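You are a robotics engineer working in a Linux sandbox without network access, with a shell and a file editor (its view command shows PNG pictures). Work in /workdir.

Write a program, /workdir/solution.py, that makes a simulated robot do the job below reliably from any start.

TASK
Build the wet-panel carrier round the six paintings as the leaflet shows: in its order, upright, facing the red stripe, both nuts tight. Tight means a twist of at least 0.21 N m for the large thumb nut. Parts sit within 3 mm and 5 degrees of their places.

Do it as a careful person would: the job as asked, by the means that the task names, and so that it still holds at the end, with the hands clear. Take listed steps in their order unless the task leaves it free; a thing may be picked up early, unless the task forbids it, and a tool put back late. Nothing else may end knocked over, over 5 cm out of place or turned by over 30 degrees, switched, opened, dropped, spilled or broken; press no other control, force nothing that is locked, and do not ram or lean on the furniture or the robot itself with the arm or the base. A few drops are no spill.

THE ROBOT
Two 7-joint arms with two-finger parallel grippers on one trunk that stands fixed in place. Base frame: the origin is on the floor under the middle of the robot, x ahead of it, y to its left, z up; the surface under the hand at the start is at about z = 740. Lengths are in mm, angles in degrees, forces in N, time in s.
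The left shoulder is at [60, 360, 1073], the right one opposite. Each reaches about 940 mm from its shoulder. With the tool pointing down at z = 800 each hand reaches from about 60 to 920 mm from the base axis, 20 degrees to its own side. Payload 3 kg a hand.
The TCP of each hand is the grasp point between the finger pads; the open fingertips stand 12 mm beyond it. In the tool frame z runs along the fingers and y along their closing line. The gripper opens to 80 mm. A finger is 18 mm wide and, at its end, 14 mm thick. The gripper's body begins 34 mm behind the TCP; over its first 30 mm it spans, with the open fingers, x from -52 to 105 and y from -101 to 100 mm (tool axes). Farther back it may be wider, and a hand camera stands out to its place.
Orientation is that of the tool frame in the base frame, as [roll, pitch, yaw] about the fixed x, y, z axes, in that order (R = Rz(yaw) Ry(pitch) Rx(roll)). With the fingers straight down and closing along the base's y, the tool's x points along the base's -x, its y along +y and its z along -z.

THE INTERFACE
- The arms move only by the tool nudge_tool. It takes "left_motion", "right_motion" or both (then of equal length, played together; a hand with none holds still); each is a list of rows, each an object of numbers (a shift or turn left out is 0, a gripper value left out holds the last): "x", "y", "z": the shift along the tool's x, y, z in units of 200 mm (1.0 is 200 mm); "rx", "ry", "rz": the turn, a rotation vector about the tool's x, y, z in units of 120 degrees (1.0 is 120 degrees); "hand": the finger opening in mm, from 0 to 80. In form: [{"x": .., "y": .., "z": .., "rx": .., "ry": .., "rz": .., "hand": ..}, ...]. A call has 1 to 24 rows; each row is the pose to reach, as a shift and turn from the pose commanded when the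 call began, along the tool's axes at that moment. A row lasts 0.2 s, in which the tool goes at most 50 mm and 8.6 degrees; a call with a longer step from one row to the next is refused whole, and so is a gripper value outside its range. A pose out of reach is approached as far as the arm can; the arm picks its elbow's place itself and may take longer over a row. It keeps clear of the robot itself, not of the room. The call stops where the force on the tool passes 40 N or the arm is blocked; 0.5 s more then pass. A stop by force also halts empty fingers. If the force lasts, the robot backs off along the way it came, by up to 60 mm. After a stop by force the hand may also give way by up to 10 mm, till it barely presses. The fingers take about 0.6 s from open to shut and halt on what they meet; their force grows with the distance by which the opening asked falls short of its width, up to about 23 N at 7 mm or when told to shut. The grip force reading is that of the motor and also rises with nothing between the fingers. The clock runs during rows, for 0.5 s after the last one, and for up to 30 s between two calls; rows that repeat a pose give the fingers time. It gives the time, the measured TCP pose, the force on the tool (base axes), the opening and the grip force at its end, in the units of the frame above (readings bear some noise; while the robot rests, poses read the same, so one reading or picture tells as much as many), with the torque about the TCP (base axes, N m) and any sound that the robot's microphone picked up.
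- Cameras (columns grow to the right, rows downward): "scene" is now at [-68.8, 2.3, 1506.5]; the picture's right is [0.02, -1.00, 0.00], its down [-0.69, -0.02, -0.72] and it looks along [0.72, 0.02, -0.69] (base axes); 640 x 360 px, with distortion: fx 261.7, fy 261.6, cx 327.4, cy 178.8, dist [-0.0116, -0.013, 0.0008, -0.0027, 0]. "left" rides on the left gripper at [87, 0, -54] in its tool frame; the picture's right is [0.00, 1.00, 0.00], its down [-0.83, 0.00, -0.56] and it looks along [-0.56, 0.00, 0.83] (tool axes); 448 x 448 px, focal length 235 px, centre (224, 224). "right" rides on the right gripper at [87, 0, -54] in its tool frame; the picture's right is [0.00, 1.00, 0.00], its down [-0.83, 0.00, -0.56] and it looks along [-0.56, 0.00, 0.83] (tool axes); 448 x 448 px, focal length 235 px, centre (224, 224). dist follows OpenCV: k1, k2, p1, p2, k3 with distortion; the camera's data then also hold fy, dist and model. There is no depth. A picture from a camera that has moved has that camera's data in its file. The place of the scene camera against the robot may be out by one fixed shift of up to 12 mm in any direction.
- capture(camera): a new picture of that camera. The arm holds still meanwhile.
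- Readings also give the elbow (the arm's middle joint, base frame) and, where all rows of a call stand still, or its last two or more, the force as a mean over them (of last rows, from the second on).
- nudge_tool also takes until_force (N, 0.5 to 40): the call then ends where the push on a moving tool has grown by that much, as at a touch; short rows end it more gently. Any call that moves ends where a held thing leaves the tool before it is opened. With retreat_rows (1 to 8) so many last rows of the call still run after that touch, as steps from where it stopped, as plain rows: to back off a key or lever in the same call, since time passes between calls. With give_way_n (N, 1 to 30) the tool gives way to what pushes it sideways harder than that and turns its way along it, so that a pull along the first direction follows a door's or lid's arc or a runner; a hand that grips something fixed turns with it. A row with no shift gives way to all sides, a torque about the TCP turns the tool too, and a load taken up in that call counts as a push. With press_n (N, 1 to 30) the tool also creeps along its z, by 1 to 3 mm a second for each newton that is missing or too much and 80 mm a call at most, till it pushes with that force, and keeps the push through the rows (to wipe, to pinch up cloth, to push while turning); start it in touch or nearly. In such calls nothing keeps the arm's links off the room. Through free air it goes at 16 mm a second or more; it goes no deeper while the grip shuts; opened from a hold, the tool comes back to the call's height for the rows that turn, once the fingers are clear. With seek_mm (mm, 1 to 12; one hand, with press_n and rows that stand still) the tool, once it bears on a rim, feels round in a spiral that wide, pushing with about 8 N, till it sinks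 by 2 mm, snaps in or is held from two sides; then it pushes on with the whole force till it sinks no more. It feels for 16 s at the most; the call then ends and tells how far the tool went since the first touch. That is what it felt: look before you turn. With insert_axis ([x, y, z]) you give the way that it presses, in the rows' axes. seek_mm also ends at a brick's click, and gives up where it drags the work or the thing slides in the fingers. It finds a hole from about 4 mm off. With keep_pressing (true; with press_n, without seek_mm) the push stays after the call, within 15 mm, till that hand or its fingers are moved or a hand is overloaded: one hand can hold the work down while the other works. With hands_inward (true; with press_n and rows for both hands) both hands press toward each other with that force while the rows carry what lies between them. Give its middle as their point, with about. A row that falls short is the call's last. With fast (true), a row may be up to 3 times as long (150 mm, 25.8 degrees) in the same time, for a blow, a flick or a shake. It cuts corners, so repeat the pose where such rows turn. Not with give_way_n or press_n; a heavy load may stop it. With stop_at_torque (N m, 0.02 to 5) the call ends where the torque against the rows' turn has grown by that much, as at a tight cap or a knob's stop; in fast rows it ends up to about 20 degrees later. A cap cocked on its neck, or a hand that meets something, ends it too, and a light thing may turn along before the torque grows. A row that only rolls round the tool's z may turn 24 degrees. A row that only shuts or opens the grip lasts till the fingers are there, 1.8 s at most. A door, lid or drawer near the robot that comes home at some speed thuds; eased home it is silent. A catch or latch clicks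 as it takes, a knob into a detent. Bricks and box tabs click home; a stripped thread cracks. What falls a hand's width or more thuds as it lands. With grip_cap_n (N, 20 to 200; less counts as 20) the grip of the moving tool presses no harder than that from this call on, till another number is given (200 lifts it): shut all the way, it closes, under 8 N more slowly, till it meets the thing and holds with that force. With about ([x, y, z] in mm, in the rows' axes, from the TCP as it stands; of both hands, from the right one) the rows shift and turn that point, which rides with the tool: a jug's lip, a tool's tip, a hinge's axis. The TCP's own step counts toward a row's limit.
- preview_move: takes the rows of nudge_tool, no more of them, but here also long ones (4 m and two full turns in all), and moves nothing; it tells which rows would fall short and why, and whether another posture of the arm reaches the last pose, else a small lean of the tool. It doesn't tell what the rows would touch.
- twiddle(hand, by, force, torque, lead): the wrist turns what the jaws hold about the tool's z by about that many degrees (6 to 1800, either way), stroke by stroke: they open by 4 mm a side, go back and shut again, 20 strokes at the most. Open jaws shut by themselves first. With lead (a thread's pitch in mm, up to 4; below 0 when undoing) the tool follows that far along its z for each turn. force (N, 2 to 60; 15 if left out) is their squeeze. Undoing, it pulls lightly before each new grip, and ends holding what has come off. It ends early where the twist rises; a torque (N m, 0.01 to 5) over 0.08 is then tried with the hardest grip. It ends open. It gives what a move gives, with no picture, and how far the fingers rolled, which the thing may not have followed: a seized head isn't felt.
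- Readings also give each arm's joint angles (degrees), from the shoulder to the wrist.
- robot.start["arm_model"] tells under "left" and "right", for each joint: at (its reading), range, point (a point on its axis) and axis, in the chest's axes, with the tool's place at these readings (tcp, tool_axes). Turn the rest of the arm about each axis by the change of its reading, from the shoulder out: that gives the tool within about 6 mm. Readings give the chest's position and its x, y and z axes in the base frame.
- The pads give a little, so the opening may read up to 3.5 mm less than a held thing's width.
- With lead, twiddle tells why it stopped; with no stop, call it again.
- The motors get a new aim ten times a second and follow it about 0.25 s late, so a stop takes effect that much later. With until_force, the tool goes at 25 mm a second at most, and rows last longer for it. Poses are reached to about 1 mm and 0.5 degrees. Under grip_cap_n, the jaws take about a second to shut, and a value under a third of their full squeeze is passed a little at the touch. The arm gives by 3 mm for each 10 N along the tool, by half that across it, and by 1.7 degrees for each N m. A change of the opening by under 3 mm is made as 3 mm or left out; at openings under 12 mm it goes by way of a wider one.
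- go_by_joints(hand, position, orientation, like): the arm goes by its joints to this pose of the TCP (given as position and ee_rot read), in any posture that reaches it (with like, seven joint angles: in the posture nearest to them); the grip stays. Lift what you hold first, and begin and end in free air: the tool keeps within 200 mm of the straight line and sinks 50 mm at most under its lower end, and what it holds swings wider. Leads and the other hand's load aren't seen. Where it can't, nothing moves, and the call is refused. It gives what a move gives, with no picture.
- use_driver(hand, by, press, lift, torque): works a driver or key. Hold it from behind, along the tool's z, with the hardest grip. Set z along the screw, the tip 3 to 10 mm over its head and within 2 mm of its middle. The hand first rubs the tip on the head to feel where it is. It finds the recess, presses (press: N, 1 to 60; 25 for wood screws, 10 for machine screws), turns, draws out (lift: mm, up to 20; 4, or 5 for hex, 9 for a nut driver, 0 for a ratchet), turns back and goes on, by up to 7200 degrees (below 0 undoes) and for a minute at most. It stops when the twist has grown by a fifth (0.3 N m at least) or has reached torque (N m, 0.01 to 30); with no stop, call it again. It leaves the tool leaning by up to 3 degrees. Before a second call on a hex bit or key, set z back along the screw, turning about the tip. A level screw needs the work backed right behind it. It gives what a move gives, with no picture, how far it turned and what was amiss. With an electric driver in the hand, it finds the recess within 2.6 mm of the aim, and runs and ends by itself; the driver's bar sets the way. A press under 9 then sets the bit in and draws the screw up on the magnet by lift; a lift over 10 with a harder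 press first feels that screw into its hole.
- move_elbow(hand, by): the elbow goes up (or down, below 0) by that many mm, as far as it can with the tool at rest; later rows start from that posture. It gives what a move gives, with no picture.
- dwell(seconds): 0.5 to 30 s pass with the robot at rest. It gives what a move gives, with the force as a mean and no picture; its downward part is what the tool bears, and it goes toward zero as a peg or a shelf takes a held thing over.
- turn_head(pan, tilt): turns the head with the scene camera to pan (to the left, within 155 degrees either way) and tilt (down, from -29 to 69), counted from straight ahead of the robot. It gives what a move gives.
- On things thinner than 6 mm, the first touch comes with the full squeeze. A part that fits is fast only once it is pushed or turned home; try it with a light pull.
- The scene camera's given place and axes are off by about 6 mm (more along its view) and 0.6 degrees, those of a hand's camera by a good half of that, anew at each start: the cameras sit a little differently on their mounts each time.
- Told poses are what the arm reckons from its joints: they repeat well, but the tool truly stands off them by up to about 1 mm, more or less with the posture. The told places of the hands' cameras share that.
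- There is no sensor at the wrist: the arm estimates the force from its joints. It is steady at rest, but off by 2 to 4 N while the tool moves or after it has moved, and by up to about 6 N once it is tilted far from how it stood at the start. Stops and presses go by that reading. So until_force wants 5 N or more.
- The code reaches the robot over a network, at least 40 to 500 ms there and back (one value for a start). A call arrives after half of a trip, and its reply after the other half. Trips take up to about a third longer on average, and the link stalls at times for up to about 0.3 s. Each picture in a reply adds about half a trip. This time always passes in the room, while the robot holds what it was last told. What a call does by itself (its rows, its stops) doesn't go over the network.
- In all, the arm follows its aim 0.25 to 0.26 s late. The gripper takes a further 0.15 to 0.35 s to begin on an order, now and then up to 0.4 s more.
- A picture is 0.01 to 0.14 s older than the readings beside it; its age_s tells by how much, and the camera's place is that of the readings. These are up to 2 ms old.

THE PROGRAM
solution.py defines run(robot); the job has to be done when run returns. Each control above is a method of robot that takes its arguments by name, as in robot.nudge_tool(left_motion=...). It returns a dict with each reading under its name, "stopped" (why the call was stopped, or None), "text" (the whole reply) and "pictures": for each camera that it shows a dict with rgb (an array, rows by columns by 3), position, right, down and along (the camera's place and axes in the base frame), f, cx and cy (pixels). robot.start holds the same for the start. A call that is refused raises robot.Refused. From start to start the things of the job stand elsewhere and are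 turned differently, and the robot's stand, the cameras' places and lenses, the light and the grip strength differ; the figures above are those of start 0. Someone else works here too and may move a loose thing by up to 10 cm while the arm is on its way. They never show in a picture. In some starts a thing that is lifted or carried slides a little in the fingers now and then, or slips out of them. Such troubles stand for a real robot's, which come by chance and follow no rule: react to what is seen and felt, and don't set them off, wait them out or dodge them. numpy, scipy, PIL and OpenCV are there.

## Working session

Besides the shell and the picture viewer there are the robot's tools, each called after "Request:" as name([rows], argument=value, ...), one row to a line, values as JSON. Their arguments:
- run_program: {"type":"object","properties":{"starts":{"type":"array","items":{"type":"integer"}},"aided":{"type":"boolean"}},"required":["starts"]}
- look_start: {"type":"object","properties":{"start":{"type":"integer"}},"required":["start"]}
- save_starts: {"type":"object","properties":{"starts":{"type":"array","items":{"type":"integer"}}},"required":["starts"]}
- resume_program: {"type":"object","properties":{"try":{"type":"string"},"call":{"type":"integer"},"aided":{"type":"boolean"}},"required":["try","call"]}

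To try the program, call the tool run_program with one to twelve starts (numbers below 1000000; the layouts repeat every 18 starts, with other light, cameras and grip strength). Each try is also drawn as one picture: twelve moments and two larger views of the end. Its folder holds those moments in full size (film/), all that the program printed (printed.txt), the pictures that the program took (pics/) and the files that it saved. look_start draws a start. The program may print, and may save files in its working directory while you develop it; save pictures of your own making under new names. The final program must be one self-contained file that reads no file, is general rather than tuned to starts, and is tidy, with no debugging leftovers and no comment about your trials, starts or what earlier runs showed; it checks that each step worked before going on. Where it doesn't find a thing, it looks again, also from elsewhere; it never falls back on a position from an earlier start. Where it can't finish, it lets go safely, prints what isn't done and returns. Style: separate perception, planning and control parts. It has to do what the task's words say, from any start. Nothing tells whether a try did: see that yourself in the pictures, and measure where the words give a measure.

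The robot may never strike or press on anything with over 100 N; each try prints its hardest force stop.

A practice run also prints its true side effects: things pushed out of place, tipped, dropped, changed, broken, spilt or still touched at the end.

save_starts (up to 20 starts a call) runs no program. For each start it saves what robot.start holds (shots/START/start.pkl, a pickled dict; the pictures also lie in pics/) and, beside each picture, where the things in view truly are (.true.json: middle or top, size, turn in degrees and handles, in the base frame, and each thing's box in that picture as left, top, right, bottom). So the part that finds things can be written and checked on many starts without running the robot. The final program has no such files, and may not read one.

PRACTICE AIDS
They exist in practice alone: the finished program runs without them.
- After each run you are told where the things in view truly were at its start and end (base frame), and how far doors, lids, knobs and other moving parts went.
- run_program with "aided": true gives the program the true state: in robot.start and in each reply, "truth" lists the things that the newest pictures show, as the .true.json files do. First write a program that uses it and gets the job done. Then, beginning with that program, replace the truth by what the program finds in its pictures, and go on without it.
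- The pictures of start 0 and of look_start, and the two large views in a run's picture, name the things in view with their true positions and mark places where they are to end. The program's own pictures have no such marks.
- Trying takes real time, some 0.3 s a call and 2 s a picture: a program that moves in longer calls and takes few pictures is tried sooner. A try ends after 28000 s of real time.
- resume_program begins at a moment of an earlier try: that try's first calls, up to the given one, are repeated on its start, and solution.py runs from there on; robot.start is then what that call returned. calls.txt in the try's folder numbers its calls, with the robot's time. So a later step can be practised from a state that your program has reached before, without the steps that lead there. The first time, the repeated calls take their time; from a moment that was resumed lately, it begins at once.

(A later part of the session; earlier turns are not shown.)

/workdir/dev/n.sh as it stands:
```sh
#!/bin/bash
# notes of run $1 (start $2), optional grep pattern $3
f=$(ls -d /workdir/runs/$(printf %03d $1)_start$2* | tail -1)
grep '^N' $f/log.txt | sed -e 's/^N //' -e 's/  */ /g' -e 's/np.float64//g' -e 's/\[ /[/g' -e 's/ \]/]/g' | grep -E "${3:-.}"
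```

```bash
cd /workdir; dev/n.sh 78 250 | grep -n -i "guard" | head -60; echo ------; dev/n.sh 78 257 | grep -n -i -E "guard|stopped|trouble" | head -70
```

```text
33:== choice guard left 3.1 (180, 1.5) call 112
35:sight guard base [0.2 0.2 -0.] own [0.2 -0. -0. 0.7 -0. 0.1] [0.97 32.08] T d[-0.2 1.2 0.] yaw -0.5 tilt 0
36:hold guard k 0 [0.95 0.95] [-0. 0. -0.] T d[0.2 0.8 -0.2] yaw -0.6 tilt 0
37:hold guard k 0 [0.83 0.83] [0. -0. 0.] T d[0.2 0.5 0.3] yaw -0.3 tilt 0
38:held guard k 1 [0.91 0.95] [-0.4 -0.1 -0.] T d[0.2 0.4 -0.3] yaw 0.4 tilt 0
39:hold guard k 0 [0.96 0.96] [-0. 0. -0.] T d[-0.3 -0.2 0.2] yaw 0.1 tilt 0
40:over guard [0. -0. 0. 0.3 -0. -0.2] 0.96 base [0. 0.1 0.] T d[-0.3 -0.3 0.2] yaw 0.1 tilt 0
41:level guard -0.1
42:hold guard k 0 [0.65 0.65] [-0. 0. 0.] T d[-0.1 -0.3 0.1] yaw 0.0 tilt 4
43:over guard [-0. 0. 0. 0. -0. -0.1] 0.97 base [-0.1 0.2 -0.] T d[-0.1 -0.3 0.1] yaw 0.0 tilt 4
44:hold guard k 0 [0.71 0.71] [-0. -0. 0.] T d[-0. 0.2 -0.3] yaw 0.1 tilt 1
45:over guard [-0. 0. 0. 0. -0. 0.] 0.9 base [0.1 0.1 0.] T d[-0. 0.2 -0.3] yaw 0.1 tilt 1
46:dipped guard True [-0. 0.1 0.]
47:slid guard 90 17.7
48:seat guard [(0.91, [0.4, 0.3]), (0.76, [9.8, -0.0]), (0.69, [39.5, 2.8])]
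49:confirm guard 0.8 T d[-0.1 0.3 0.] yaw 0.1 tilt 0
50:== choice guard right 3.1 (0, 1.5) call 158
52:sight guard base [-1.7 0.3 -0.] own [-0.2 -0.2 0. -0.2 0. -0.] [0.93 36.17] T d[-0.7 -2.1 0.] yaw 0.2 tilt 0
53:hold guard k 0 [0.88 0.88] [-0. 0. -0.] T d[0.1 -2.3 -0.1] yaw 0.1 tilt 0
54:hold guard k 0 [0.73 0.73] [-0. 0. -0.] T d[-0.5 -1.3 0.4] yaw 0.0 tilt 0
55:held guard k 1 [0.63 0.7] [3. 1.1 0.] T d[-1.4 -5.4 0.1] yaw 0.2 tilt 0
56:hold guard k 0 [0.86 0.86] [-0. 0. -0.] T d[2.2 4.1 -0.4] yaw 0.1 tilt 0
57:over guard [-0. -0. 0. -0. -0. -0.1] 0.88 base [-0.3 0.1 0.1] T d[2.3 4.1 -0.4] yaw 0.1 tilt 0
58:level guard -10.2
59:hold guard k 0 [0.5 0.5] [0. -0. -0.] T d[3.1 5.4 -8.5] yaw 0.1 tilt 11
60:over guard [0. -0. -0. 0.3 0. 0.] 0.54 base [-0.1 0. 0.1] T d[3.1 5.4 -8.5] yaw 0.1 tilt 11
61:held guard k 0 [0.44 0.44] [0. -0. 0.] T d[3.7 5.3 -9.4] yaw 0.2 tilt 10
62:over guard [0. -0. 0. 0.2 -0. 0.] 0.38 base [-0.2 -0.1 0.1] T d[3.6 5.4 -9.4] yaw 0.2 tilt 10
63:dipped guard False [-0. 0. 0.]
64:held guard k 0 [0.49 0.49] [0.1 0. -0.] T d[3.2 4.6 -9.2] yaw 0.3 tilt 9
65:over guard [0. -0. 0. 0.3 -0. 0.1] 0.51 base [-0. 0.2 0.] T d[3.2 4.6 -9.2] yaw 0.3 tilt 9
66:level guard -1.7
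67:hold guard k 0 [0.71 0.71] [0. -0. 0.] T d[3.4 5.1 -9.7] yaw 0.2 tilt 12
68:over guard [0. -0. -0. 0.2 -0. -0.] 0.71 base [-0.1 0. 0.] T d[3.4 5. -9.7] yaw 0.2 tilt 12
69:held guard k 0 [0.45 0.45] [0. -0. 0.] T d[3.3 5.5 -10.6] yaw 0.2 tilt 10
70:over guard [-0. -0. -0. 0.2 0. -0.] 0.62 base [-0.1 0.1 0.] T d[3.4 5.5 -10.6] yaw 0.3 tilt 10
71:dipped guard False [-0. -0. -0.]
72:hold guard k 0 [0.68 0.68] [0.1 -0. -0.] T d[3.6 5.5 -10.6] yaw 0.3 tilt 10
73:over guard [0. -0. -0. 0.2 -0. -0.] 0.67 base [0.2 0. 0.] T d[3.6 5.4 -10.5] yaw 0.3 tilt 10
74:level guard -0.0
75:hold guard k 0 [0.55 0.55] [-0. 0. -0.] T d[3.1 6. -10.1] yaw 0.4 tilt 12
76:over guard [0. -0.1 0. -0.2 -0. -0.2] 0.29 base [-0.1 0.3 0.1] T d[3.2 6. -10.1] yaw -0.0 tilt 12
77:hold guard k 0 [0.64 0.64] [0. -0. 0.] T d[3.5 5.7 -10.5] yaw 0.2 tilt 10
78:over guard [0. -0. -0. 0.1 0. -0.1] 0.64 base [-0.1 -0.1 0.] T d[3.5 5.7 -10.5] yaw 0.2 tilt 10
79:dipped guard False [0. 0.2 -0.]
80:hold guard k 0 [0.6 0.6] [0. -0. -0.] T d[2.5 5.6 -10.4] yaw 0.4 tilt 10
81:over guard [0. -0. -0. 0. -0. 0.] 0.59 base [0. 0. 0.1] T d[2.5 5.6 -10.4] yaw 0.4 tilt 10
82:level guard -0.1
83:hold guard k 0 [0.7 0.7] [-0. -0. 0.] T d[3.5 5.5 -10.6] yaw -0.3 tilt 12
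84:over guard [-0. -0. -0. 0. 0. -0.] 0.72 base [-0.2 0.1 -0.] T d[3.5 5.5 -10.6] yaw -0.3 tilt 12
85:hold guard k 0 [0.69 0.69] [0. -0. 0.] T d[2.8 5.5 -10.6] yaw 0.2 tilt 10
86:over guard [-0. -0. -0. 0. 0. -0.] 0.66 base [-0.1 0. 0.] T d[2.9 5.5 -10.6] yaw 0.2 tilt 10
87:dipped guard False [0. -0. 0.]
88:hold guard k 0 [0.66 0.66] [0.1 -0. -0.] T d[2.9 5.8 -10.6] yaw 0.2 tilt 10
89:over guard [0. -0. -0. 0. -0. -0.] 0.64 base [0.1 0. -0.] T d[2.9 5.7 -10.5] yaw 0.2 tilt 10
90:level guard 0.7
91:hold guard k 0 [0.71 0.71] [0. -0. 0.] T d[3.2 5.1 -9.9] yaw -0.1 tilt 12
92:over guard [0. -0. -0. 0. 0. 0.] 0.7 base [-0. 0.1 0.] T d[3.2 5. -9.9] yaw -0.1 tilt 12
93:hold guard k 0 [0.52 0.52] [-0. -0. 0.] T d[2.7 5.8 -10.3] yaw 0.1 tilt 10
94:over guard [-0. -0. 0. 0. 0. -0.] 0.64 base [-0.2 0. 0.] T d[2.7 5.8 -10.3] yaw 0.1 tilt 10
------
44:== choice guard right 3.2 (0, 1.5) call 185
46:sight guard base [-0.3 -0.4 0.] own [-0. 0.1 0. -0. 0. -0.1] [0.96 27.98] T d[-0.4 -0.5 -0.] yaw -0.5 tilt 0
47:hold guard k 0 [0.88 0.88] [-0. 0. -0.] T d[-0.1 -0.7 0.4] yaw -0.4 tilt 0
48:hold guard k 0 [0.93 0.93] [-0. 0. -0.1] T d[0. -0.7 0.3] yaw -0.4 tilt 0
49:held guard k 1 [0.79 0.86] [-0.8 -0.3 0.] T d[-0.1 -0. 0.1] yaw 0.6 tilt 0
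50:hold guard k 0 [0.84 0.84] [-0. -0. 0.] T d[0.3 0.3 -0.] yaw -0.0 tilt 0
51:over guard [-0. 0.1 0. 0.2 0. 0.] 0.87 base [-0.1 -0.3 -0.1] T d[0.3 0.1 -0.] yaw -0.1 tilt 0
52:level guard 0.1
53:hold guard k 0 [0.89 0.89] [0.1 0. -0.] T d[0.3 0.2 0.3] yaw 0.6 tilt 4
54:over guard [0. 0. 0. 0.3 -0. 0.1] 0.88 base [-0. -0.2 0.] T d[0.3 0.1 0.4] yaw 0.5 tilt 4
55:hold guard k 0 [0.86 0.86] [0. 0. -0.] T d[0.1 0.7 -0.4] yaw -0.4 tilt 1
56:over guard [0. 0.1 0. 0.3 -0. -0.2] 0.83 base [0.4 -0.4 0.] T d[0.1 0.5 -0.4] yaw -0.5 tilt 1
57:dipped guard True [0. -0.3 -0.]
58:slid guard 90 17.6
59:seat guard [(0.95, [-0.3, -0.1]), (0.84, [6.9, -3.0]), (0.81, [20.8, -2.0])]
60:confirm guard -0.2 T d[1.1 -0.2 0.] yaw -0.2 tilt 0
61:== choice guard left 3.8 (180, 2) call 231
63:sight guard base [0.8 0.5 -0.] own [4.9 -0.1 -0. 0.7 0. 0.2] [0.86 33.12] T d[0.7 5.5 0.] yaw 0.0 tilt 0
64:hold guard k 0 [0.85 0.85] [-0. 0. -0.] T d[0.5 6.4 0.6] yaw -0.0 tilt 0
65:hold guard k 0 [0.92 0.92] [-0. 0. -0.] T d[-0. 6.6 0.4] yaw 0.1 tilt 0
66:hold guard k 0 [0.6 0.6] [-0. 0. -0.] T d[0.5 6. 0.] yaw -0.2 tilt 0
67:hold guard k 0 [0.69 0.69] [-0. 0. -0.] T d[6.2 0.1 0.1] yaw -0.4 tilt 0
68:over guard [0. -0. 0. -0. -0. -0.1] 0.74 base [-0.1 0.1 0.] T d[6.2 0. 0.1] yaw -0.4 tilt 0
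69:level guard -9.0
70:hold guard k 0 [0.58 0.58] [0.1 0. -0.] T d[7. -0. -6.6] yaw -0.0 tilt 10
71:over guard [0. 0.1 -0. 0.1 0. 0.1] 0.57 base [-0. 0.3 0.1] T d[7. 0.1 -6.6] yaw -0.1 tilt 10
72:hold guard k 0 [0.55 0.55] [-0.1 -0. 0.] T d[7.1 0.6 -6.7] yaw 0.1 tilt 10
73:over guard [-0. 0.1 0. 0.1 0. 0.1] 0.58 base [0.2 0.2 0.1] T d[7.2 0.7 -6.7] yaw 0.0 tilt 10
74:dipped guard False [-0. 0. -0.]
75:hold guard k 0 [0.74 0.74] [0. -0. 0.] T d[7.4 0.3 -6.9] yaw 0.1 tilt 10
76:over guard [-0. 0.1 -0. 0.1 0. 0.1] 0.73 base [-0.1 0.3 -0.1] T d[7.4 0.4 -6.9] yaw 0.1 tilt 10
77:level guard -4.2
78:hold guard k 0 [0.7 0.7] [-0. -0. 0.] T d[7.7 0.6 -10.3] yaw 0.1 tilt 13
79:over guard [0.1 0.1 -0. 0.1 -0. -0.] 0.65 base [-0.7 0.2 0.] T d[7.8 0.6 -10.3] yaw -0.1 tilt 13
80:hold guard k 0 [0.61 0.61] [-0. -0. 0.] T d[7.7 0. -11.1] yaw -0.2 tilt 10
81:over guard [-0. 0.1 0. 0.1 0. -0.1] 0.6 base [-0. 0.3 0.] T d[7.7 0.1 -11.2] yaw -0.2 tilt 10
82:dipped guard False [-0. -0. -0.1]
83:hold guard k 0 [0.72 0.72] [0. -0. 0.] T d[7.6 -0.4 -10.7] yaw -0.0 tilt 10
84:over guard [0. 0.1 -0. 0.1 0. 0.] 0.71 base [0. 0.2 0.] T d[7.6 -0.3 -10.7] yaw -0.0 tilt 10
85:level guard -0.0
86:hold guard k 0 [0.71 0.71] [0. -0. 0.] T d[7.7 0.6 -11.1] yaw 0.3 tilt 13
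87:over guard [0.1 0. -0. 0.1 -0. -0.1] 0.73 base [-0.8 0.2 -0.] T d[7.8 0.7 -11.1] yaw 0.1 tilt 13
88:hold guard k 0 [0.65 0.65] [0. 0. -0.] T d[7.1 0.6 -10.7] yaw -0.1 tilt 10
89:over guard [0. 0. -0. 0. 0. -0.] 0.65 base [-0.1 0.1 0.1] T d[7.1 0.7 -10.7] yaw -0.1 tilt 10
90:dipped guard False [-0. 0. -0.1]
91:hold guard k 0 [0.72 0.72] [-0. 0. -0.] T d[7.6 0.2 -10.5] yaw 0.0 tilt 9
92:over guard [0. 0. 0. 0. -0. -0.] 0.73 base [-0. 0.2 -0.1] T d[7.6 0.3 -10.5] yaw 0.0 tilt 9
93:level guard -0.0
94:hold guard k 0 [0.84 0.84] [-0.1 -0. 0.1] T d[7.3 0. -10.9] yaw -0.1 tilt 13
95:over guard [-0. 0. -0. 0. 0. 0.] 0.83 base [-0.1 0.2 0.] T d[7.4 0. -10.9] yaw -0.1 tilt 13
96:hold guard k 0 [0.65 0.65] [0. 0. -0.] T d[7.1 0.3 -10.7] yaw 0.2 tilt 10
97:over guard [0. 0. -0. 0. -0. -0.1] 0.65 base [-0.2 0.1 0.1] T d[7.1 0.4 -10.7] yaw 0.2 tilt 10
98:dipped guard False [0. -0.1 0.]
99:hold guard k 0 [0.68 0.68] [-0. 0. -0.] T d[7.4 0.2 -11.3] yaw 0.1 tilt 9
100:over guard [0. 0. 0. 0. -0. -0.] 0.68 base [0. 0.2 -0.1] T d[7.4 0.3 -11.3] yaw 0.2 tilt 9
101:level guard -0.4
102:hold guard k 0 [0.77 0.77] [0.1 -0. -0.] T d[7.8 0.7 -11.2] yaw -0.1 tilt 13
103:over guard [0. 0. -0. 0. -0. 0.] 0.72 base [-0.3 0.1 0.1] T d[7.8 0.7 -11.2] yaw -0.2 tilt 13
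104:hold guard k 0 [0.58 0.58] [0. 0. -0.] T d[6.7 0.4 -10.7] yaw -0.0 tilt 10
105:over guard [-0.1 0. 0. 0. 0.1 0.] 0.55 base [0.5 0.1 0.1] T d[6.6 0.5 -10.7] yaw -0.0 tilt 10
106:dipped guard False [-0.1 0. -0.1]
107:!!!! trouble the guard doesn't enter its grooves ['assemble', 'seat_panel']
108:held guard k 1 [0.44 0.49] [-15.2 12.4 -16.8] T d[0.2 -0.4 3.9] yaw -0.1 tilt 10
109:hold guard k 0 [0.88 0.88] [0. 0. 0.] T d[0.6 1.4 3.7] yaw -0.1 tilt 7
110:caught guard 4.9
111:hold guard k 0 [0.82 0.82] [0. 0. 0.] T d[0.5 1. 3.9] yaw -0.3 tilt 7
112:lowered guard 5.1 0.4 [-0. 0.5]
113:hold guard k 0 [0.88 0.88] [0. 0. 0.] T d[0.4 1.1 3.3] yaw -0.2 tilt 7
114:caught guard 5.0
115:hold guard k 0 [0.82 0.82] [0. 0. 0.] T d[0.7 1.6 3.6] yaw -0.4 tilt 7
```

```bash
cd /workdir; cat src/h_job.py
```

```text
# =====================================================================================
# The job
# =====================================================================================

class Job:
    """Works through the leaflet. After trouble it puts back what it holds and tries again, if need be after a new look round."""

    ATTEMPTS, TRIES_OF_A_STEP = 25, 6

    def __init__(self, robot):
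        self.arms = Arms(robot)
        self.bench = Bench(self.arms)
        self.homes, self.tight, self.prepared, self.failed_pinches = {}, set(), False, []
        self.origin = self.gripped = None

    @property
    def parts(self):
        return self.bench.parts

    def run(self):
        for hand in HANDS:
            self.arms.move(hand, raised(self.arms.tools[hand], max(1080 - self.arms.tools[hand][2, 3], 0)), PARK[hand])
        failures, failed_looks, unsure = Counter(), 0, True
        for _ in range(self.ATTEMPTS):
            try:
                if unsure:
                    failed_looks += 1
                    self.bench.survey()
                    failed_looks = 0
                self.recover()
                self.prepare()
                self.assemble()
                self.fasten()
                break
            except (Trouble, self.arms.robot.Refused) as trouble:
                print("Trouble:", trouble)
                note("trouble", trouble)  #dbg
                self.withdraw()
                step = sum(part.base.kind == "floor" for part in self.parts)
                failures[step] += 1
                unsure = isinstance(trouble, Missing) or self.bench.lost or failed_looks > 0 or failures[step] % 2 == 0
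                if failed_looks > 1 or failures[step] == self.TRIES_OF_A_STEP:
                    break
        for hand in HANDS:
            self.bench.park(hand)

    def undone(self):
        if not self.parts:
            return ["all steps"]
        return [left[0].name for left, _ in open_steps(self.parts)] + ["tightening the nuts"] * (len(self.tight) < 2)

    # ---- taking and letting go

    def reach(self, hand, pose, gap=None):
        self.bench.park(other(hand))
        self.arms.travel(self.bench.room(hand), pose, gap)

    def close_on(self, hand, part, grip, kind):
        """Comes over a part, looks, and shuts the fingers on it. grip is the tool's pose in the part's frame."""
        arms, handling = self.arms, HANDLING[kind]
        if tilt_of(part.world()) > ASKEW:
            raise Missing(f"the {part.name} lies askew")
        self.reach(hand, backed(part.world() @ grip), handling.opening)
        self.bench.check_loose(self.bench.sight(hand, part))
        goal = upright(part.world()) @ grip
        if self.bench.room(hand, part).spare(goal, handling.opening) < 0:
            raise Trouble(f"there is no room to take the {part.name}")
        for pose, force in ((goal @ frame(z=-25), 14.0), (goal, 9.0)):
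            if arms.feel(hand, pose, force) and np.linalg.norm(arms.tools[hand][:3, 3] - pose[:3, 3]) > 2:
                raise Missing(f"the fingers met something at the {part.name}")
        arms.grip(hand, 0)
        if not self.holds(hand, handling.width):
            raise Missing(f"the fingers missed the {part.name}")
        if kind in LONG:
            self.bench.check_along(hand, part)
        part.pose = upright(part.pose)

    def holds(self, hand, width):
        return max(width - 4, 1.2) < self.arms.gaps[hand] < width + 3

    def check_hold(self, hand, part):
        if not self.holds(hand, HANDLING[part.kind].width):
            raise Trouble(f"the {part.name} has slipped out")

    def take(self, choice):
        hand, part, arms = choice.hand, choice.part, self.arms
        self.close_on(hand, part, choice.grip.pose, part.kind)
        self.origin = (part.parent, part.pose)
        self.hold(hand, part, choice.grip.pose)
        stuck = arms.feel(hand, raised(arms.aims[hand], HANDLING[part.kind].lift), 14.0)
        self.refit(hand, part)
        if stuck:
            raise Trouble(f"the {part.name} doesn't come free")
        slide = to_twist(part.pose @ choice.grip.pose)
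        if part.kind in SMALL and (slide[2] > 4 or abs(slide[4]) > 7):
            raise Trouble(f"the {part.name} has slid toward the fingertips")

    def hold(self, hand, part, grip):
        part.parent, part.pose = hand, inverse(grip)
        self.gripped = part.pose

    def refit(self, hand, part, base=None, slides=None):
        """Looks at the held part and, if given, at what lies under it. Returns the views."""
        self.check_hold(hand, part)
        views = self.bench.fit_held(hand, part, self.gripped, slides)
        self.gripped = part.pose
        if base is self.bench.floor:
            self.bench.check_floor(views)
        if base is not None:
            self.bench.fit_over(views, part, base)
        return views

    def let_go(self, hand, part, parent, pose):
        """Opens the fingers on a part that now belongs at a pose on its parent, and draws the hand out."""
        arms = self.arms
        arms.grip(hand, HANDLING[part.kind].release)
        part.parent, part.pose = parent, pose
        if parent is self.bench.floor:
            arms.move(hand, raised(arms.aims[hand], max(TABLE + 175 - arms.aims[hand][2, 3], 40)), step=15.0)
        else:
            self.back_off(hand)

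    def back_off(self, hand):
        start = self.arms.aims[hand]
        self.arms.move(hand, start @ frame(z=-25), backed(start), step=15.0)

    def over(self, part, base, pose, height, aside=(0, 0)):
        """The tool's pose that holds a part at a height over a pose on a base, or on the table if the base is None."""
        return (base.world() if base else np.eye(4)) @ frame(*aside, height) @ pose @ inverse(part.pose)

    def height_over(self, part, base, pose):
        return (self.arms.tools[part.parent] - self.over(part, base, pose, 0))[2, 3]

    def lower_onto(self, hand, part, base, pose, height, tolerance):
        """Lowers a part from a height to a pose on a base, feeling round if need be. Each try has a fresh look and its own turn."""
        arms, foot = self.arms, (0, 0, part.shape.bounds[0][2])
        for turn in (0, 0, 0.8, -0.8, 0, 1.5, -1.5):
            arms.move(hand, self.over(part, base, pose, height + 3), step=10.0)
            self.refit(hand, part, base)
            if base is self.bench.floor and self.bench.room(hand, part).spare(self.over(part, base, pose, 0)) < 0:
                raise Trouble(f"the {part.name} has turned too far in the fingers")
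            arms.settle(hand, self.over(part, base, pose @ frame(yaw=turn), height), apply(part.pose, foot), tolerance, 5)
            arms.press_down(hand, self.height_over(part, base, pose) + 0.5, 7.0, 2.0)
            caught = base is not None and self.height_over(part, base, pose) > 2.5
            note("caught", part, self.height_over(part, base, pose))  #dbg
            if caught:
                arms.seek(hand)
            self.refit(hand, part, base)
            *aside, left = (part.world(arms.tools) - (base.world() @ pose if base else pose))[:3, 3]
            note("lowered", part, left, tilt_of(part.world(arms.tools)), np.array(aside))  #dbg
            if left < 2.5 and tilt_of(part.world(arms.tools)) < 2.5:
                if caught:
                    base.pose = frame(*aside) @ base.pose
                return
            arms.move(hand, raised(arms.aims[hand], height + 6 - left), step=5.0)
        raise Trouble(f"the {part.name} doesn't go in")

    def set_down(self, hand, part, base, pose):
        """Puts the held part on the table, or back in its holder."""
        height = HANDLING[part.kind].lift - 3
        self.reach(hand, self.over(part, base, pose, height + 15))
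        self.refit(hand, part, base)
        self.lower_onto(hand, part, base, pose, height, 0.4 if base else 2.0)
        self.let_go(hand, part, base, pose)

    def withdraw(self):
        """After trouble: frees the hands, puts back what they hold and lifts them clear."""
        arms = self.arms
        for hand in HANDS:
            for part in [part for part in self.parts if part.parent == hand]:
                if self.holds(hand, HANDLING[part.kind].width) and tilt_of(self.origin[1]) < 3:
                    try:
                        self.lift_clear(hand)
                        self.set_down(hand, part, *self.origin)
                    except (Trouble, arms.robot.Refused) as trouble:
                        print("Trouble:", trouble)
                if part.held:
                    if arms.gaps[hand] > 1.2:
                        arms.feel(hand, raised(arms.aims[hand], TABLE - arms.aims[hand][2, 3]), 8.0)
                    self.bench.lost[part] = part.world(arms.tools)
                    part.parent, part.pose = self.origin
            arms.grip(hand, min(arms.gaps[hand] + 10, 80))
            if tilt_of(arms.aims[hand] @ DOWN) > 25:
                arms.feel(hand, arms.aims[hand] @ frame(z=-45), 20.0, 8.0)
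            self.lift_clear(hand, 1000 * bool(self.bench.lost))

    def lift_clear(self, hand, least=0):
        """Raises a hand straight up till it and its load are clear of everything, and to a least height."""
        room, start = self.bench.room(hand), self.arms.aims[hand]
        height = next((height for height in range(0, 200, 10) if room.spare(raised(start, height)) > 15), 200)
        if height or start[2, 3] < least:
            self.arms.feel(hand, raised(start, max(height, least - start[2, 3])), 20.0, 8.0)

    # ---- setting up what has fallen

    def recover(self):
        bench = self.bench
        for part in [part for part in self.parts if astray(self.parts, part) or part in bench.unchecked and not part.parent]:
            rescue = SlabRescue if part.kind in SLABS else Rescue
            for _ in range(14):
                bench.inspect(part)
                if not astray(self.parts, part):
                    break
                plan = rescue(self.parts, part, bench.area, bench.front, self.arms.linkages, self.failed_pinches).plan()
                note("rescue", part, plan, self)  #dbg
                if isinstance(plan, Carry):
                    self.carry(part, plan)
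                elif isinstance(plan, Push):
                    self.slide(part, plan)
                elif isinstance(plan, Chore):
                    self.put_aside(*plan)
                else:
                    raise Trouble(f"the {part.name} lies where it can't be had")
            else:
                raise Trouble(f"the {part.name} can't be set upright")

    def slide(self, part, push):
        """Slides a lying slab along with the fingertips on its face."""
        arms, hand, start = self.arms, push.hand, push.poses[0]
        top = apply(part.pose, box_corners(np.array(part.shape.bounds)))[:, 2].max()
        self.reach(hand, raised(start, top + 32 - start[2, 3]), push.gap)
        arms.feel(hand, raised(start, -3), 6.0, 2.0)
        for before, pose in zip([start] + push.poses, push.poses):
            if not arms.follow(hand, [raised(pose, arms.aims[hand][2, 3] - pose[2, 3])], step=5.0, turn=3.0, press_n=9.0):
                break
            part.pose = pose @ inverse(before) @ part.pose
        arms.follow(hand, [raised(arms.aims[hand], 50)], step=15.0)

    def carry(self, part, plan):
        """Takes a part that lies about and sets it down on the table."""
        arms, hand, tool = self.arms, plan.hand, part.pose @ plan.grip
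        self.failed_pinches.append(tool)
        self.reach(hand, tool @ frame(z=-50), plan.width + PINCH_PLAY)
        if arms.feel(hand, tool, 9.0, 3.0) and np.linalg.norm(arms.tools[hand][:3, 3] - tool[:3, 3]) > 3:
            raise Missing(f"the fingers met something at the {part.name}")
        arms.grip(hand, 0)
        if not self.holds(hand, plan.width):
            raise Missing(f"the fingers missed the {part.name}")
        self.failed_pinches.pop()
        self.origin = None, plan.spot
        self.hold(hand, part, plan.grip)
        self.lift_clear(hand)
        self.reach(hand, raised(plan.spot, 70) @ plan.grip)
        if not self.holds(hand, plan.width):
            raise Trouble(f"the {part.name} has slipped out")
        arms.press_down(hand, 73, 6.0, 3.0)
        arms.grip(hand, plan.width + PINCH_PLAY)
        part.parent, part.pose = self.origin
        arms.move(hand, arms.aims[hand] @ frame(z=-50), step=10.0)

    # ---- bringing things within reach

    def prepare(self):
        for rack in of_kind(self.parts, "rack"):
            self.homes.setdefault(rack, rack.pose)
        for _ in range(4):
            if self.prepared and feasible(self.parts) or next(open_steps(self.parts), None) is None:
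                return
            chores = preparation(self.parts, self.bench.area)
            note("plan", chores)  #dbg
            if chores is None:
                raise Trouble("no way is found to bring all parts within reach")
            for part, goal in chores:
                {"floor": self.drag_floor, "rack": self.drag_rack}.get(part.kind, self.put_aside)(part, goal)
            self.prepared = True

    def put_aside(self, part, spot):
        choice = choose(self.parts, part, [spot, spot @ frame(yaw=180)])
        if choice.hand is None:
            raise Trouble(f"the {part.name} can't be put aside")
        self.take(choice)
        self.set_down(choice.hand, part, None, choice.seat)
        self.bench.sight(choice.hand, part)

    def drag_floor(self, floor, site):
        """Draws the floor to its site by its rods, stroke by stroke."""
        arms = self.arms
        for _ in range(12):
            stroke = next_stroke(self.parts, floor.pose, site)
            if stroke is None or site_miss(floor.pose, site).max() < 7:
                return
            hand = stroke.hand
            self.close_on(hand, floor, stroke.grip, "floor")
            start = arms.aims[hand]
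            arms.follow(hand, [raised(start, 1.5), frame(*stroke.shift) @ raised(start, 1.5)], step=5.0, until_force=20.0)
            moved = (arms.tools[hand][:3, 3] - start[:3, 3]) * [1, 1, 0]
            floor.pose = drawn(floor.pose, stroke.side, moved)[-1]
            arms.move(hand, frame(*moved) @ start)
            arms.grip(hand, HANDLING["floor"].release)
            self.back_off(hand)
            self.bench.sight(hand, floor, 10.0, 5.0)

    def drag_rack(self, rack, goal):
        """Draws a rack along its length by one of its paintings."""
        arms = self.arms
        shift = rack.pose[:3, 1] * ((goal[:3, 3] - rack.pose[:3, 3]) @ rack.pose[:3, 1])
        choice = min((choose(self.parts, part, [frame(*shift) @ part.world()], moved=rack)
                      for part in of_kind(self.parts, "painting") if part.parent is rack), key=lambda choice: choice.cost)
        if choice.hand is None:
            raise Trouble("a rack can't be drawn nearer")
        hand = choice.hand
        self.close_on(hand, choice.part, choice.grip.pose, "painting")
        start = arms.aims[hand]
        arms.follow(hand, [frame(*shift) @ start], step=4.0, until_force=20.0)
        rack.pose = frame(*(arms.tools[hand][:3, 3] - start[:3, 3]) * [1, 1, 0]) @ rack.pose
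        arms.grip(hand, HANDLING["painting"].opening)
        self.back_off(hand)
        self.bench.sight(hand, choice.part, 9.0, 5.0)

    def return_rack(self, rack):
        """Pushes a rack back to where it stood, by its last painting."""
        home, left = self.homes[rack], [part for part in self.parts if part.parent is rack]
        if len(left) == 1 and abs((home[:3, 3] - rack.pose[:3, 3]) @ rack.pose[:3, 1]) > 15:
            way_back = Solids(footprints(self.parts, rack, [home]))
            if way_back.gap_to(Solids.of_parts([part for part in self.parts if not part.rides_on(rack)])) > 5:
                self.drag_rack(rack, home)

    # ---- the leaflet's steps

    def assemble(self):
        seating = {"wall": self.seat_wall, "guard": self.seat_panel, "painting": self.seat_panel,
                   "bar": self.seat_on_rods, "handle": self.seat_on_rods, "nut": self.start_nut}
        while True:
            left, places = next(open_steps(self.parts), ([], []))
            if not left:
                return
            if left[0].kind == "painting" and left[0].parent in self.homes:
                self.return_rack(left[0].parent)
            choice = next_choice(self.parts, left, places)
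            note("choice", choice, self)  #dbg
            if choice.hand is None:
                raise Trouble(f"the {choice.part.name} is out of reach")
            (self.take_guard if choice.part.kind == "guard" else self.take)(choice)
            seating[choice.part.kind](choice.hand, choice.part, choice.seat)

    def confirm(self, hand, part, seat):
        """Checks that a part that was let go sits on its seat. If that doesn't show, it is pressed home and felt."""
        arms, floor = self.arms, self.bench.floor
        miss = self.bench.seat_miss(hand, part, seat)
        note("confirm", part, miss, self)  #dbg
        if miss < 2.2:
            return
        top = HANDLE_HEIGHT - 2 if part.kind == "handle" else part.shape.bounds[1][2]
        aside = 30 * np.sign(apply(inverse(floor.pose @ seat), arms.tools[hand][:3, 3])[1]) * (part.kind == "wall")
        goal = frame(*apply(floor.pose @ seat, (0, aside, top)) - arms.aims[hand][:3, 3]) @ arms.aims[hand]
        goal = raised(goal, goal[2, 3] - Solids([(goal, finger_boxes(0))]).lowest())
        above = raised(goal, max(arms.aims[hand][2, 3] - goal[2, 3], 45))
        arms.move(hand, above, gap=0)
        arms.press_down(hand, above[2, 3] - goal[2, 3] + 6, 9.0, 3.0)
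        proud = arms.tools[hand][2, 3] - goal[2, 3]
        note("pressed", part, proud)  #dbg
        arms.move(hand, above, step=15.0)
        if not -4 < proud < 2.5:
            self.bench.lost[part] = part.world()
            raise Trouble(f"the {part.name} isn't down on its seat")

    def seat_wall(self, hand, wall, seat):
        floor = self.bench.floor
        self.reach(hand, self.over(wall, floor, seat, 40))
        self.refit(hand, wall, floor)
        self.lower_onto(hand, wall, floor, seat, TENON + 2, 0.5)
        self.let_go(hand, wall, floor, seat)
        self.confirm(hand, wall, seat)

    def take_guard(self, choice):
        """In its rack a guard can be had only by a corner. It is stood on the table and taken again by its middle."""
        arms, hand, guard, middle = self.arms, choice.hand, choice.part, middle_grip(choice.grip)
        if choice.grip is middle:
            return self.take(choice)
        spot = perch(self.parts, self.bench.area, choice)
        note("perch", spot[:2, 3], yaw_of(spot))  #dbg
        if spot is None:
            raise Trouble("there is no room to stand the guard")
        self.take(choice)
        self.reach(hand, raised(spot, 25) @ choice.grip.pose)
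        self.bench.check_loose(self.refit(hand, guard))
        arms.press_down(hand, 26, 6.0, 2.0)
        self.check_hold(hand, guard)
        arms.grip(hand, 13)
        guard.parent, guard.pose = self.origin = None, spot
        arms.move(hand, spot @ middle.pose, step=12.0, turn=4.0)
        arms.grip(hand, 0)
        self.hold(hand, guard, middle.pose)
        arms.move(hand, raised(arms.aims[hand], 15), step=10.0)
        self.refit(hand, guard, slides=REGRIPPED)

    def seat_panel(self, hand, panel, seat):
        floor = self.bench.floor
        self.reach(hand, self.over(panel, floor, seat, WALL_HEIGHT + 35, (0, -9 * np.sign(seat[1, 3]))))
        for attempt in range(5):
            self.refit(hand, panel, floor, SLIDES[panel.kind] + [SHIFTED] * (attempt % 2))
            self.level(hand, panel, seat)
            if self.dip(hand, panel, seat):
                self.slide_down(hand, panel, seat)
                self.let_go(hand, panel, floor, seat)
                return self.confirm(hand, panel, seat)
            self.arms.move(hand, raised(self.arms.aims[hand], 45), step=6.0)
        raise Trouble(f"the {panel.name} doesn't enter its grooves")

    def level(self, hand, panel, seat):
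        """Rests a panel on the walls' tops beside its grooves. That sets it level and tells how low it hangs in the fingers."""
        arms = self.arms
        rest = self.bench.mouth(seat) @ frame(y=-9 * np.sign(seat[1, 3] * seat[0, 0]))
        arms.move(hand, raised(rest, 30) @ inverse(panel.pose), step=10.0)
        arms.press_down(hand, 42, 6.0, 2.0)
        pose = panel.world(arms.tools)
        note("level", panel, pose[2, 3] - rest[2, 3], self)  #dbg
        self.gripped = panel.pose = inverse(arms.tools[hand]) @ raised(pose, rest[2, 3] - pose[2, 3])
        arms.move(hand, raised(arms.aims[hand], 7), step=7.0)

    def dip(self, hand, panel, seat):
        """Dips a panel into its grooves, the corner under the camera first. True if it went in."""
        arms, bench = self.arms, self.bench
        near = np.sign(apply(inverse(panel.pose), CAMERA_MOUNT[:3, 3])[0])

        def goal(height, shift=0.0, tilt=0.0):
            corner = frame(near * (75 + shift), 0, height, pitch=near * tilt)
            return bench.mouth(seat) @ corner @ frame(-near * 75) @ inverse(panel.pose)

        arms.move(hand, goal(6, -2.3, 3.5), step=12.0)
        self.refit(hand, panel, bench.floor, [STILL])
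        corner = apply(panel.pose, (near * 75, 0, 0))
        arms.settle(hand, goal(2.5, -2.3, 3.5), corner, 0.35, 5)
        depth = 20 if panel.kind == "guard" else 9
        free = not arms.feel(hand, raised(arms.aims[hand], -8), 7.0, 1.5)
        free = free and arms.follow(hand, [goal(-5.5, 1.2, 3.5), goal(-5.5, 1.2), goal(-depth)], step=1.5, turn=0.7, until_force=7.0)
        self.refit(hand, panel, bench.floor)
        pushed = apply(panel.pose, (near * 75, 0, 0)) - corner
        note("dipped", panel, free, pushed)  #dbg
        return free and abs(pushed[0]) < 1.4 and abs(pushed[2]) < 3.5

    def slide_down(self, hand, panel, seat):
        """Lowers a panel in its grooves as far as the fingers fit."""
        arms, room = self.arms, self.bench.room(hand, panel)
        top = self.bench.mouth(seat) @ inverse(panel.pose)
        depth = next((depth for depth in range(int(WALL_HEIGHT), 50, -1)
                      if room.spare(raised(top, -depth), HANDLING[panel.kind].release) > 2.5), 50)
        for _ in range(3):
            if not arms.feel(hand, raised(top, -depth), 8.0):
                break
        note("slid", panel, depth, self.height_over(panel, self.bench.floor, seat))  #dbg
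        if arms.tools[hand][2, 3] > top[2, 3] - depth + 5:
            raise Trouble(f"the {panel.name} sticks in its grooves")

    def seat_on_rods(self, hand, part, seat):
        floor, above = self.bench.floor, ROD_TOP - seat[2, 3]
        beside = [self.over(part, floor, seat, above + 20, (0, aside)) for aside in (45, -45)]
        self.reach(hand, max(beside, key=lambda pose: reach_left(hand, pose)))
        self.refit(hand, part, floor)
        self.lower_onto(hand, part, floor, seat, above + (2.5 if part.kind == "handle" else 1.0), 0.4)
        self.let_go(hand, part, floor, seat)
        self.confirm(hand, part, seat)

    def start_nut(self, hand, nut, seat):
        """Sets a nut on its rod, down to where the thread takes it."""
        arms, floor = self.arms, self.bench.floor
        start = raised(seat, THREAD_START - NUT_SEAT)
        above = ROD_TOP - THREAD_START
        self.reach(hand, self.over(nut, floor, start, above + 25))
        for attempt in range(4):
            arms.move(hand, self.over(nut, floor, start, above + 14), step=10.0)
            self.refit(hand, nut, floor)
            arms.settle(hand, self.over(nut, floor, start, above + 2.5), apply(nut.pose, (0, 0, 0)), 0.35, 5)
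            arms.press_down(hand, self.height_over(nut, floor, start) + 0.5, 6.0, 1.5)
            left = self.height_over(nut, floor, start)
            drop = left - above + 0.5
            if attempt % 2 == 0 and 1.2 < abs(drop) < 5:
                self.bench.fit_touch(hand, nut, drop)
                self.gripped = nut.pose
            elif left > 3:
                arms.seek(hand)
            note("nut", attempt, left, self.height_over(nut, floor, start))  #dbg
            if self.height_over(nut, floor, start) < 3:
                self.refit(hand, nut, floor)
                miss = inverse(floor.pose @ start) @ nut.world(arms.tools)
                note("nutmiss", miss[:3, 3], tilt_of(miss))  #dbg
                if np.linalg.norm(miss[:2, 3]) > 3.5 or tilt_of(miss) > 7:
                    raise Trouble("a nut has gone down beside its rod")
                return self.let_go(hand, nut, floor, start)
            arms.move(hand, raised(arms.aims[hand], 8), step=5.0)
        raise Trouble("a nut doesn't go on its rod")

    def fasten(self):
        """Runs both nuts down before either is tightened, so that the bar comes down level."""
        nuts = of_kind(self.parts, "nut")
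        for nut in nuts + nuts[:1]:
            self.run_down(nut, NUT_SEAT + (2.2 if nut is nuts[0] and nut.pose[2, 3] > NUT_SEAT + 4 else 1.2))
        for nut in nuts + nuts[:1]:
            self.tighten(nut)

    def come_to(self, nut, height):
        """Brings the open hand round a nut, with its TCP at a height over the nut's foot.

        Returns the hand, and its pose as a function of a turn about the rod.
        """
        arms, bench = self.arms, self.bench
        side = np.sign(nut.pose[0, 3])
        _, hand, yaw = turning_choice(self.parts, side)
        if np.linalg.norm((arms.tools[hand] - nut.world())[:2, 3]) > 10:
            self.reach(hand, bench.floor.pose @ tool_pose(side * ROD_X, 0, NUT_SEAT + 60, yaw), 40)
        arms.move(hand, bench.floor.pose @ tool_pose(side * ROD_X, 0, NUT_SEAT + 45, yaw), step=15.0, gap=40)
        bench.fit_nut(hand, nut)

        def pose(turn):
            return bench.floor.pose @ tool_pose(side * ROD_X, 0, nut.pose[2, 3] + height, yaw + turn)

        arms.move(hand, pose(0), step=10.0)
        return hand, pose

    def shut_on(self, hand, nut):
        """Shuts the fingers where a nut should stand on its rod. If they don't meet it, it counts as lost."""
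        self.arms.grip(hand, 0)
        if not self.holds(hand, HANDLING["nut"].width):
            self.bench.lost[nut] = nut.world()
            raise Missing("a nut isn't on its rod")

    def run_down(self, nut, height):
        for _ in range(6):
            before = nut.pose[2, 3]
            if before < height + 0.3:
                return
            hand, _ = self.come_to(nut, 20)
            self.shut_on(hand, nut)
            self.arms.grip(hand, 40)
            stopped = self.arms.twiddle(hand, float(np.clip((nut.pose[2, 3] - height) * 360, 90, 900)))
            self.arms.move(hand, raised(self.arms.aims[hand], 22), step=15.0)
            self.bench.fit_nut(hand, nut)
            if nut.pose[2, 3] < NUT_SEAT + 2.5 and (stopped or before - nut.pose[2, 3] < 0.3):
                return
        raise Trouble("a nut doesn't run down")

    def tighten(self, nut):
        """Turns a nut with the hardest grip till it stands and the pads ride over its knurls, which makes the opening waver."""
        arms, slips = self.arms, 0
        hand, pose = self.come_to(nut, 15)
        for stroke in range(16):
            if stroke % 4 == 3:
                hand, pose = self.come_to(nut, 15)
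            arms.move(hand, pose(SWING), turn=8.0)
            self.shut_on(hand, nut)
            gaps = [arms.gaps[hand]]
            for turn in (24, 15, 4, -5, -17, -25, -36, -SWING):
                arms.follow(hand, [pose(turn)], turn=4.0)
                gaps.append(arms.gaps[hand])
            note("stroke", gaps, arms.reply[hand + "_moment"], nut, self)  #dbg
            arms.grip(hand, 38)
            changes = np.diff(gaps)
            slips += min(changes[changes > 0].sum(), -changes[changes < 0].sum()) > 0.35
            if slips >= (2 if nut in self.tight else 3):
                arms.move(hand, pose(0), raised(pose(0), 45), turn=8.0)
                self.tight.add(nut)
                return
        raise Trouble("a nut doesn't get tight")


def run(robot):
    job = Job(robot)
    try:
        job.run()
    except (Trouble, robot.Refused) as trouble:
        print("Trouble:", trouble)
    undone = job.undone()
    print("Not done: " + ", ".join(undone) if undone else "The carrier is built and both nuts are tight.")
```

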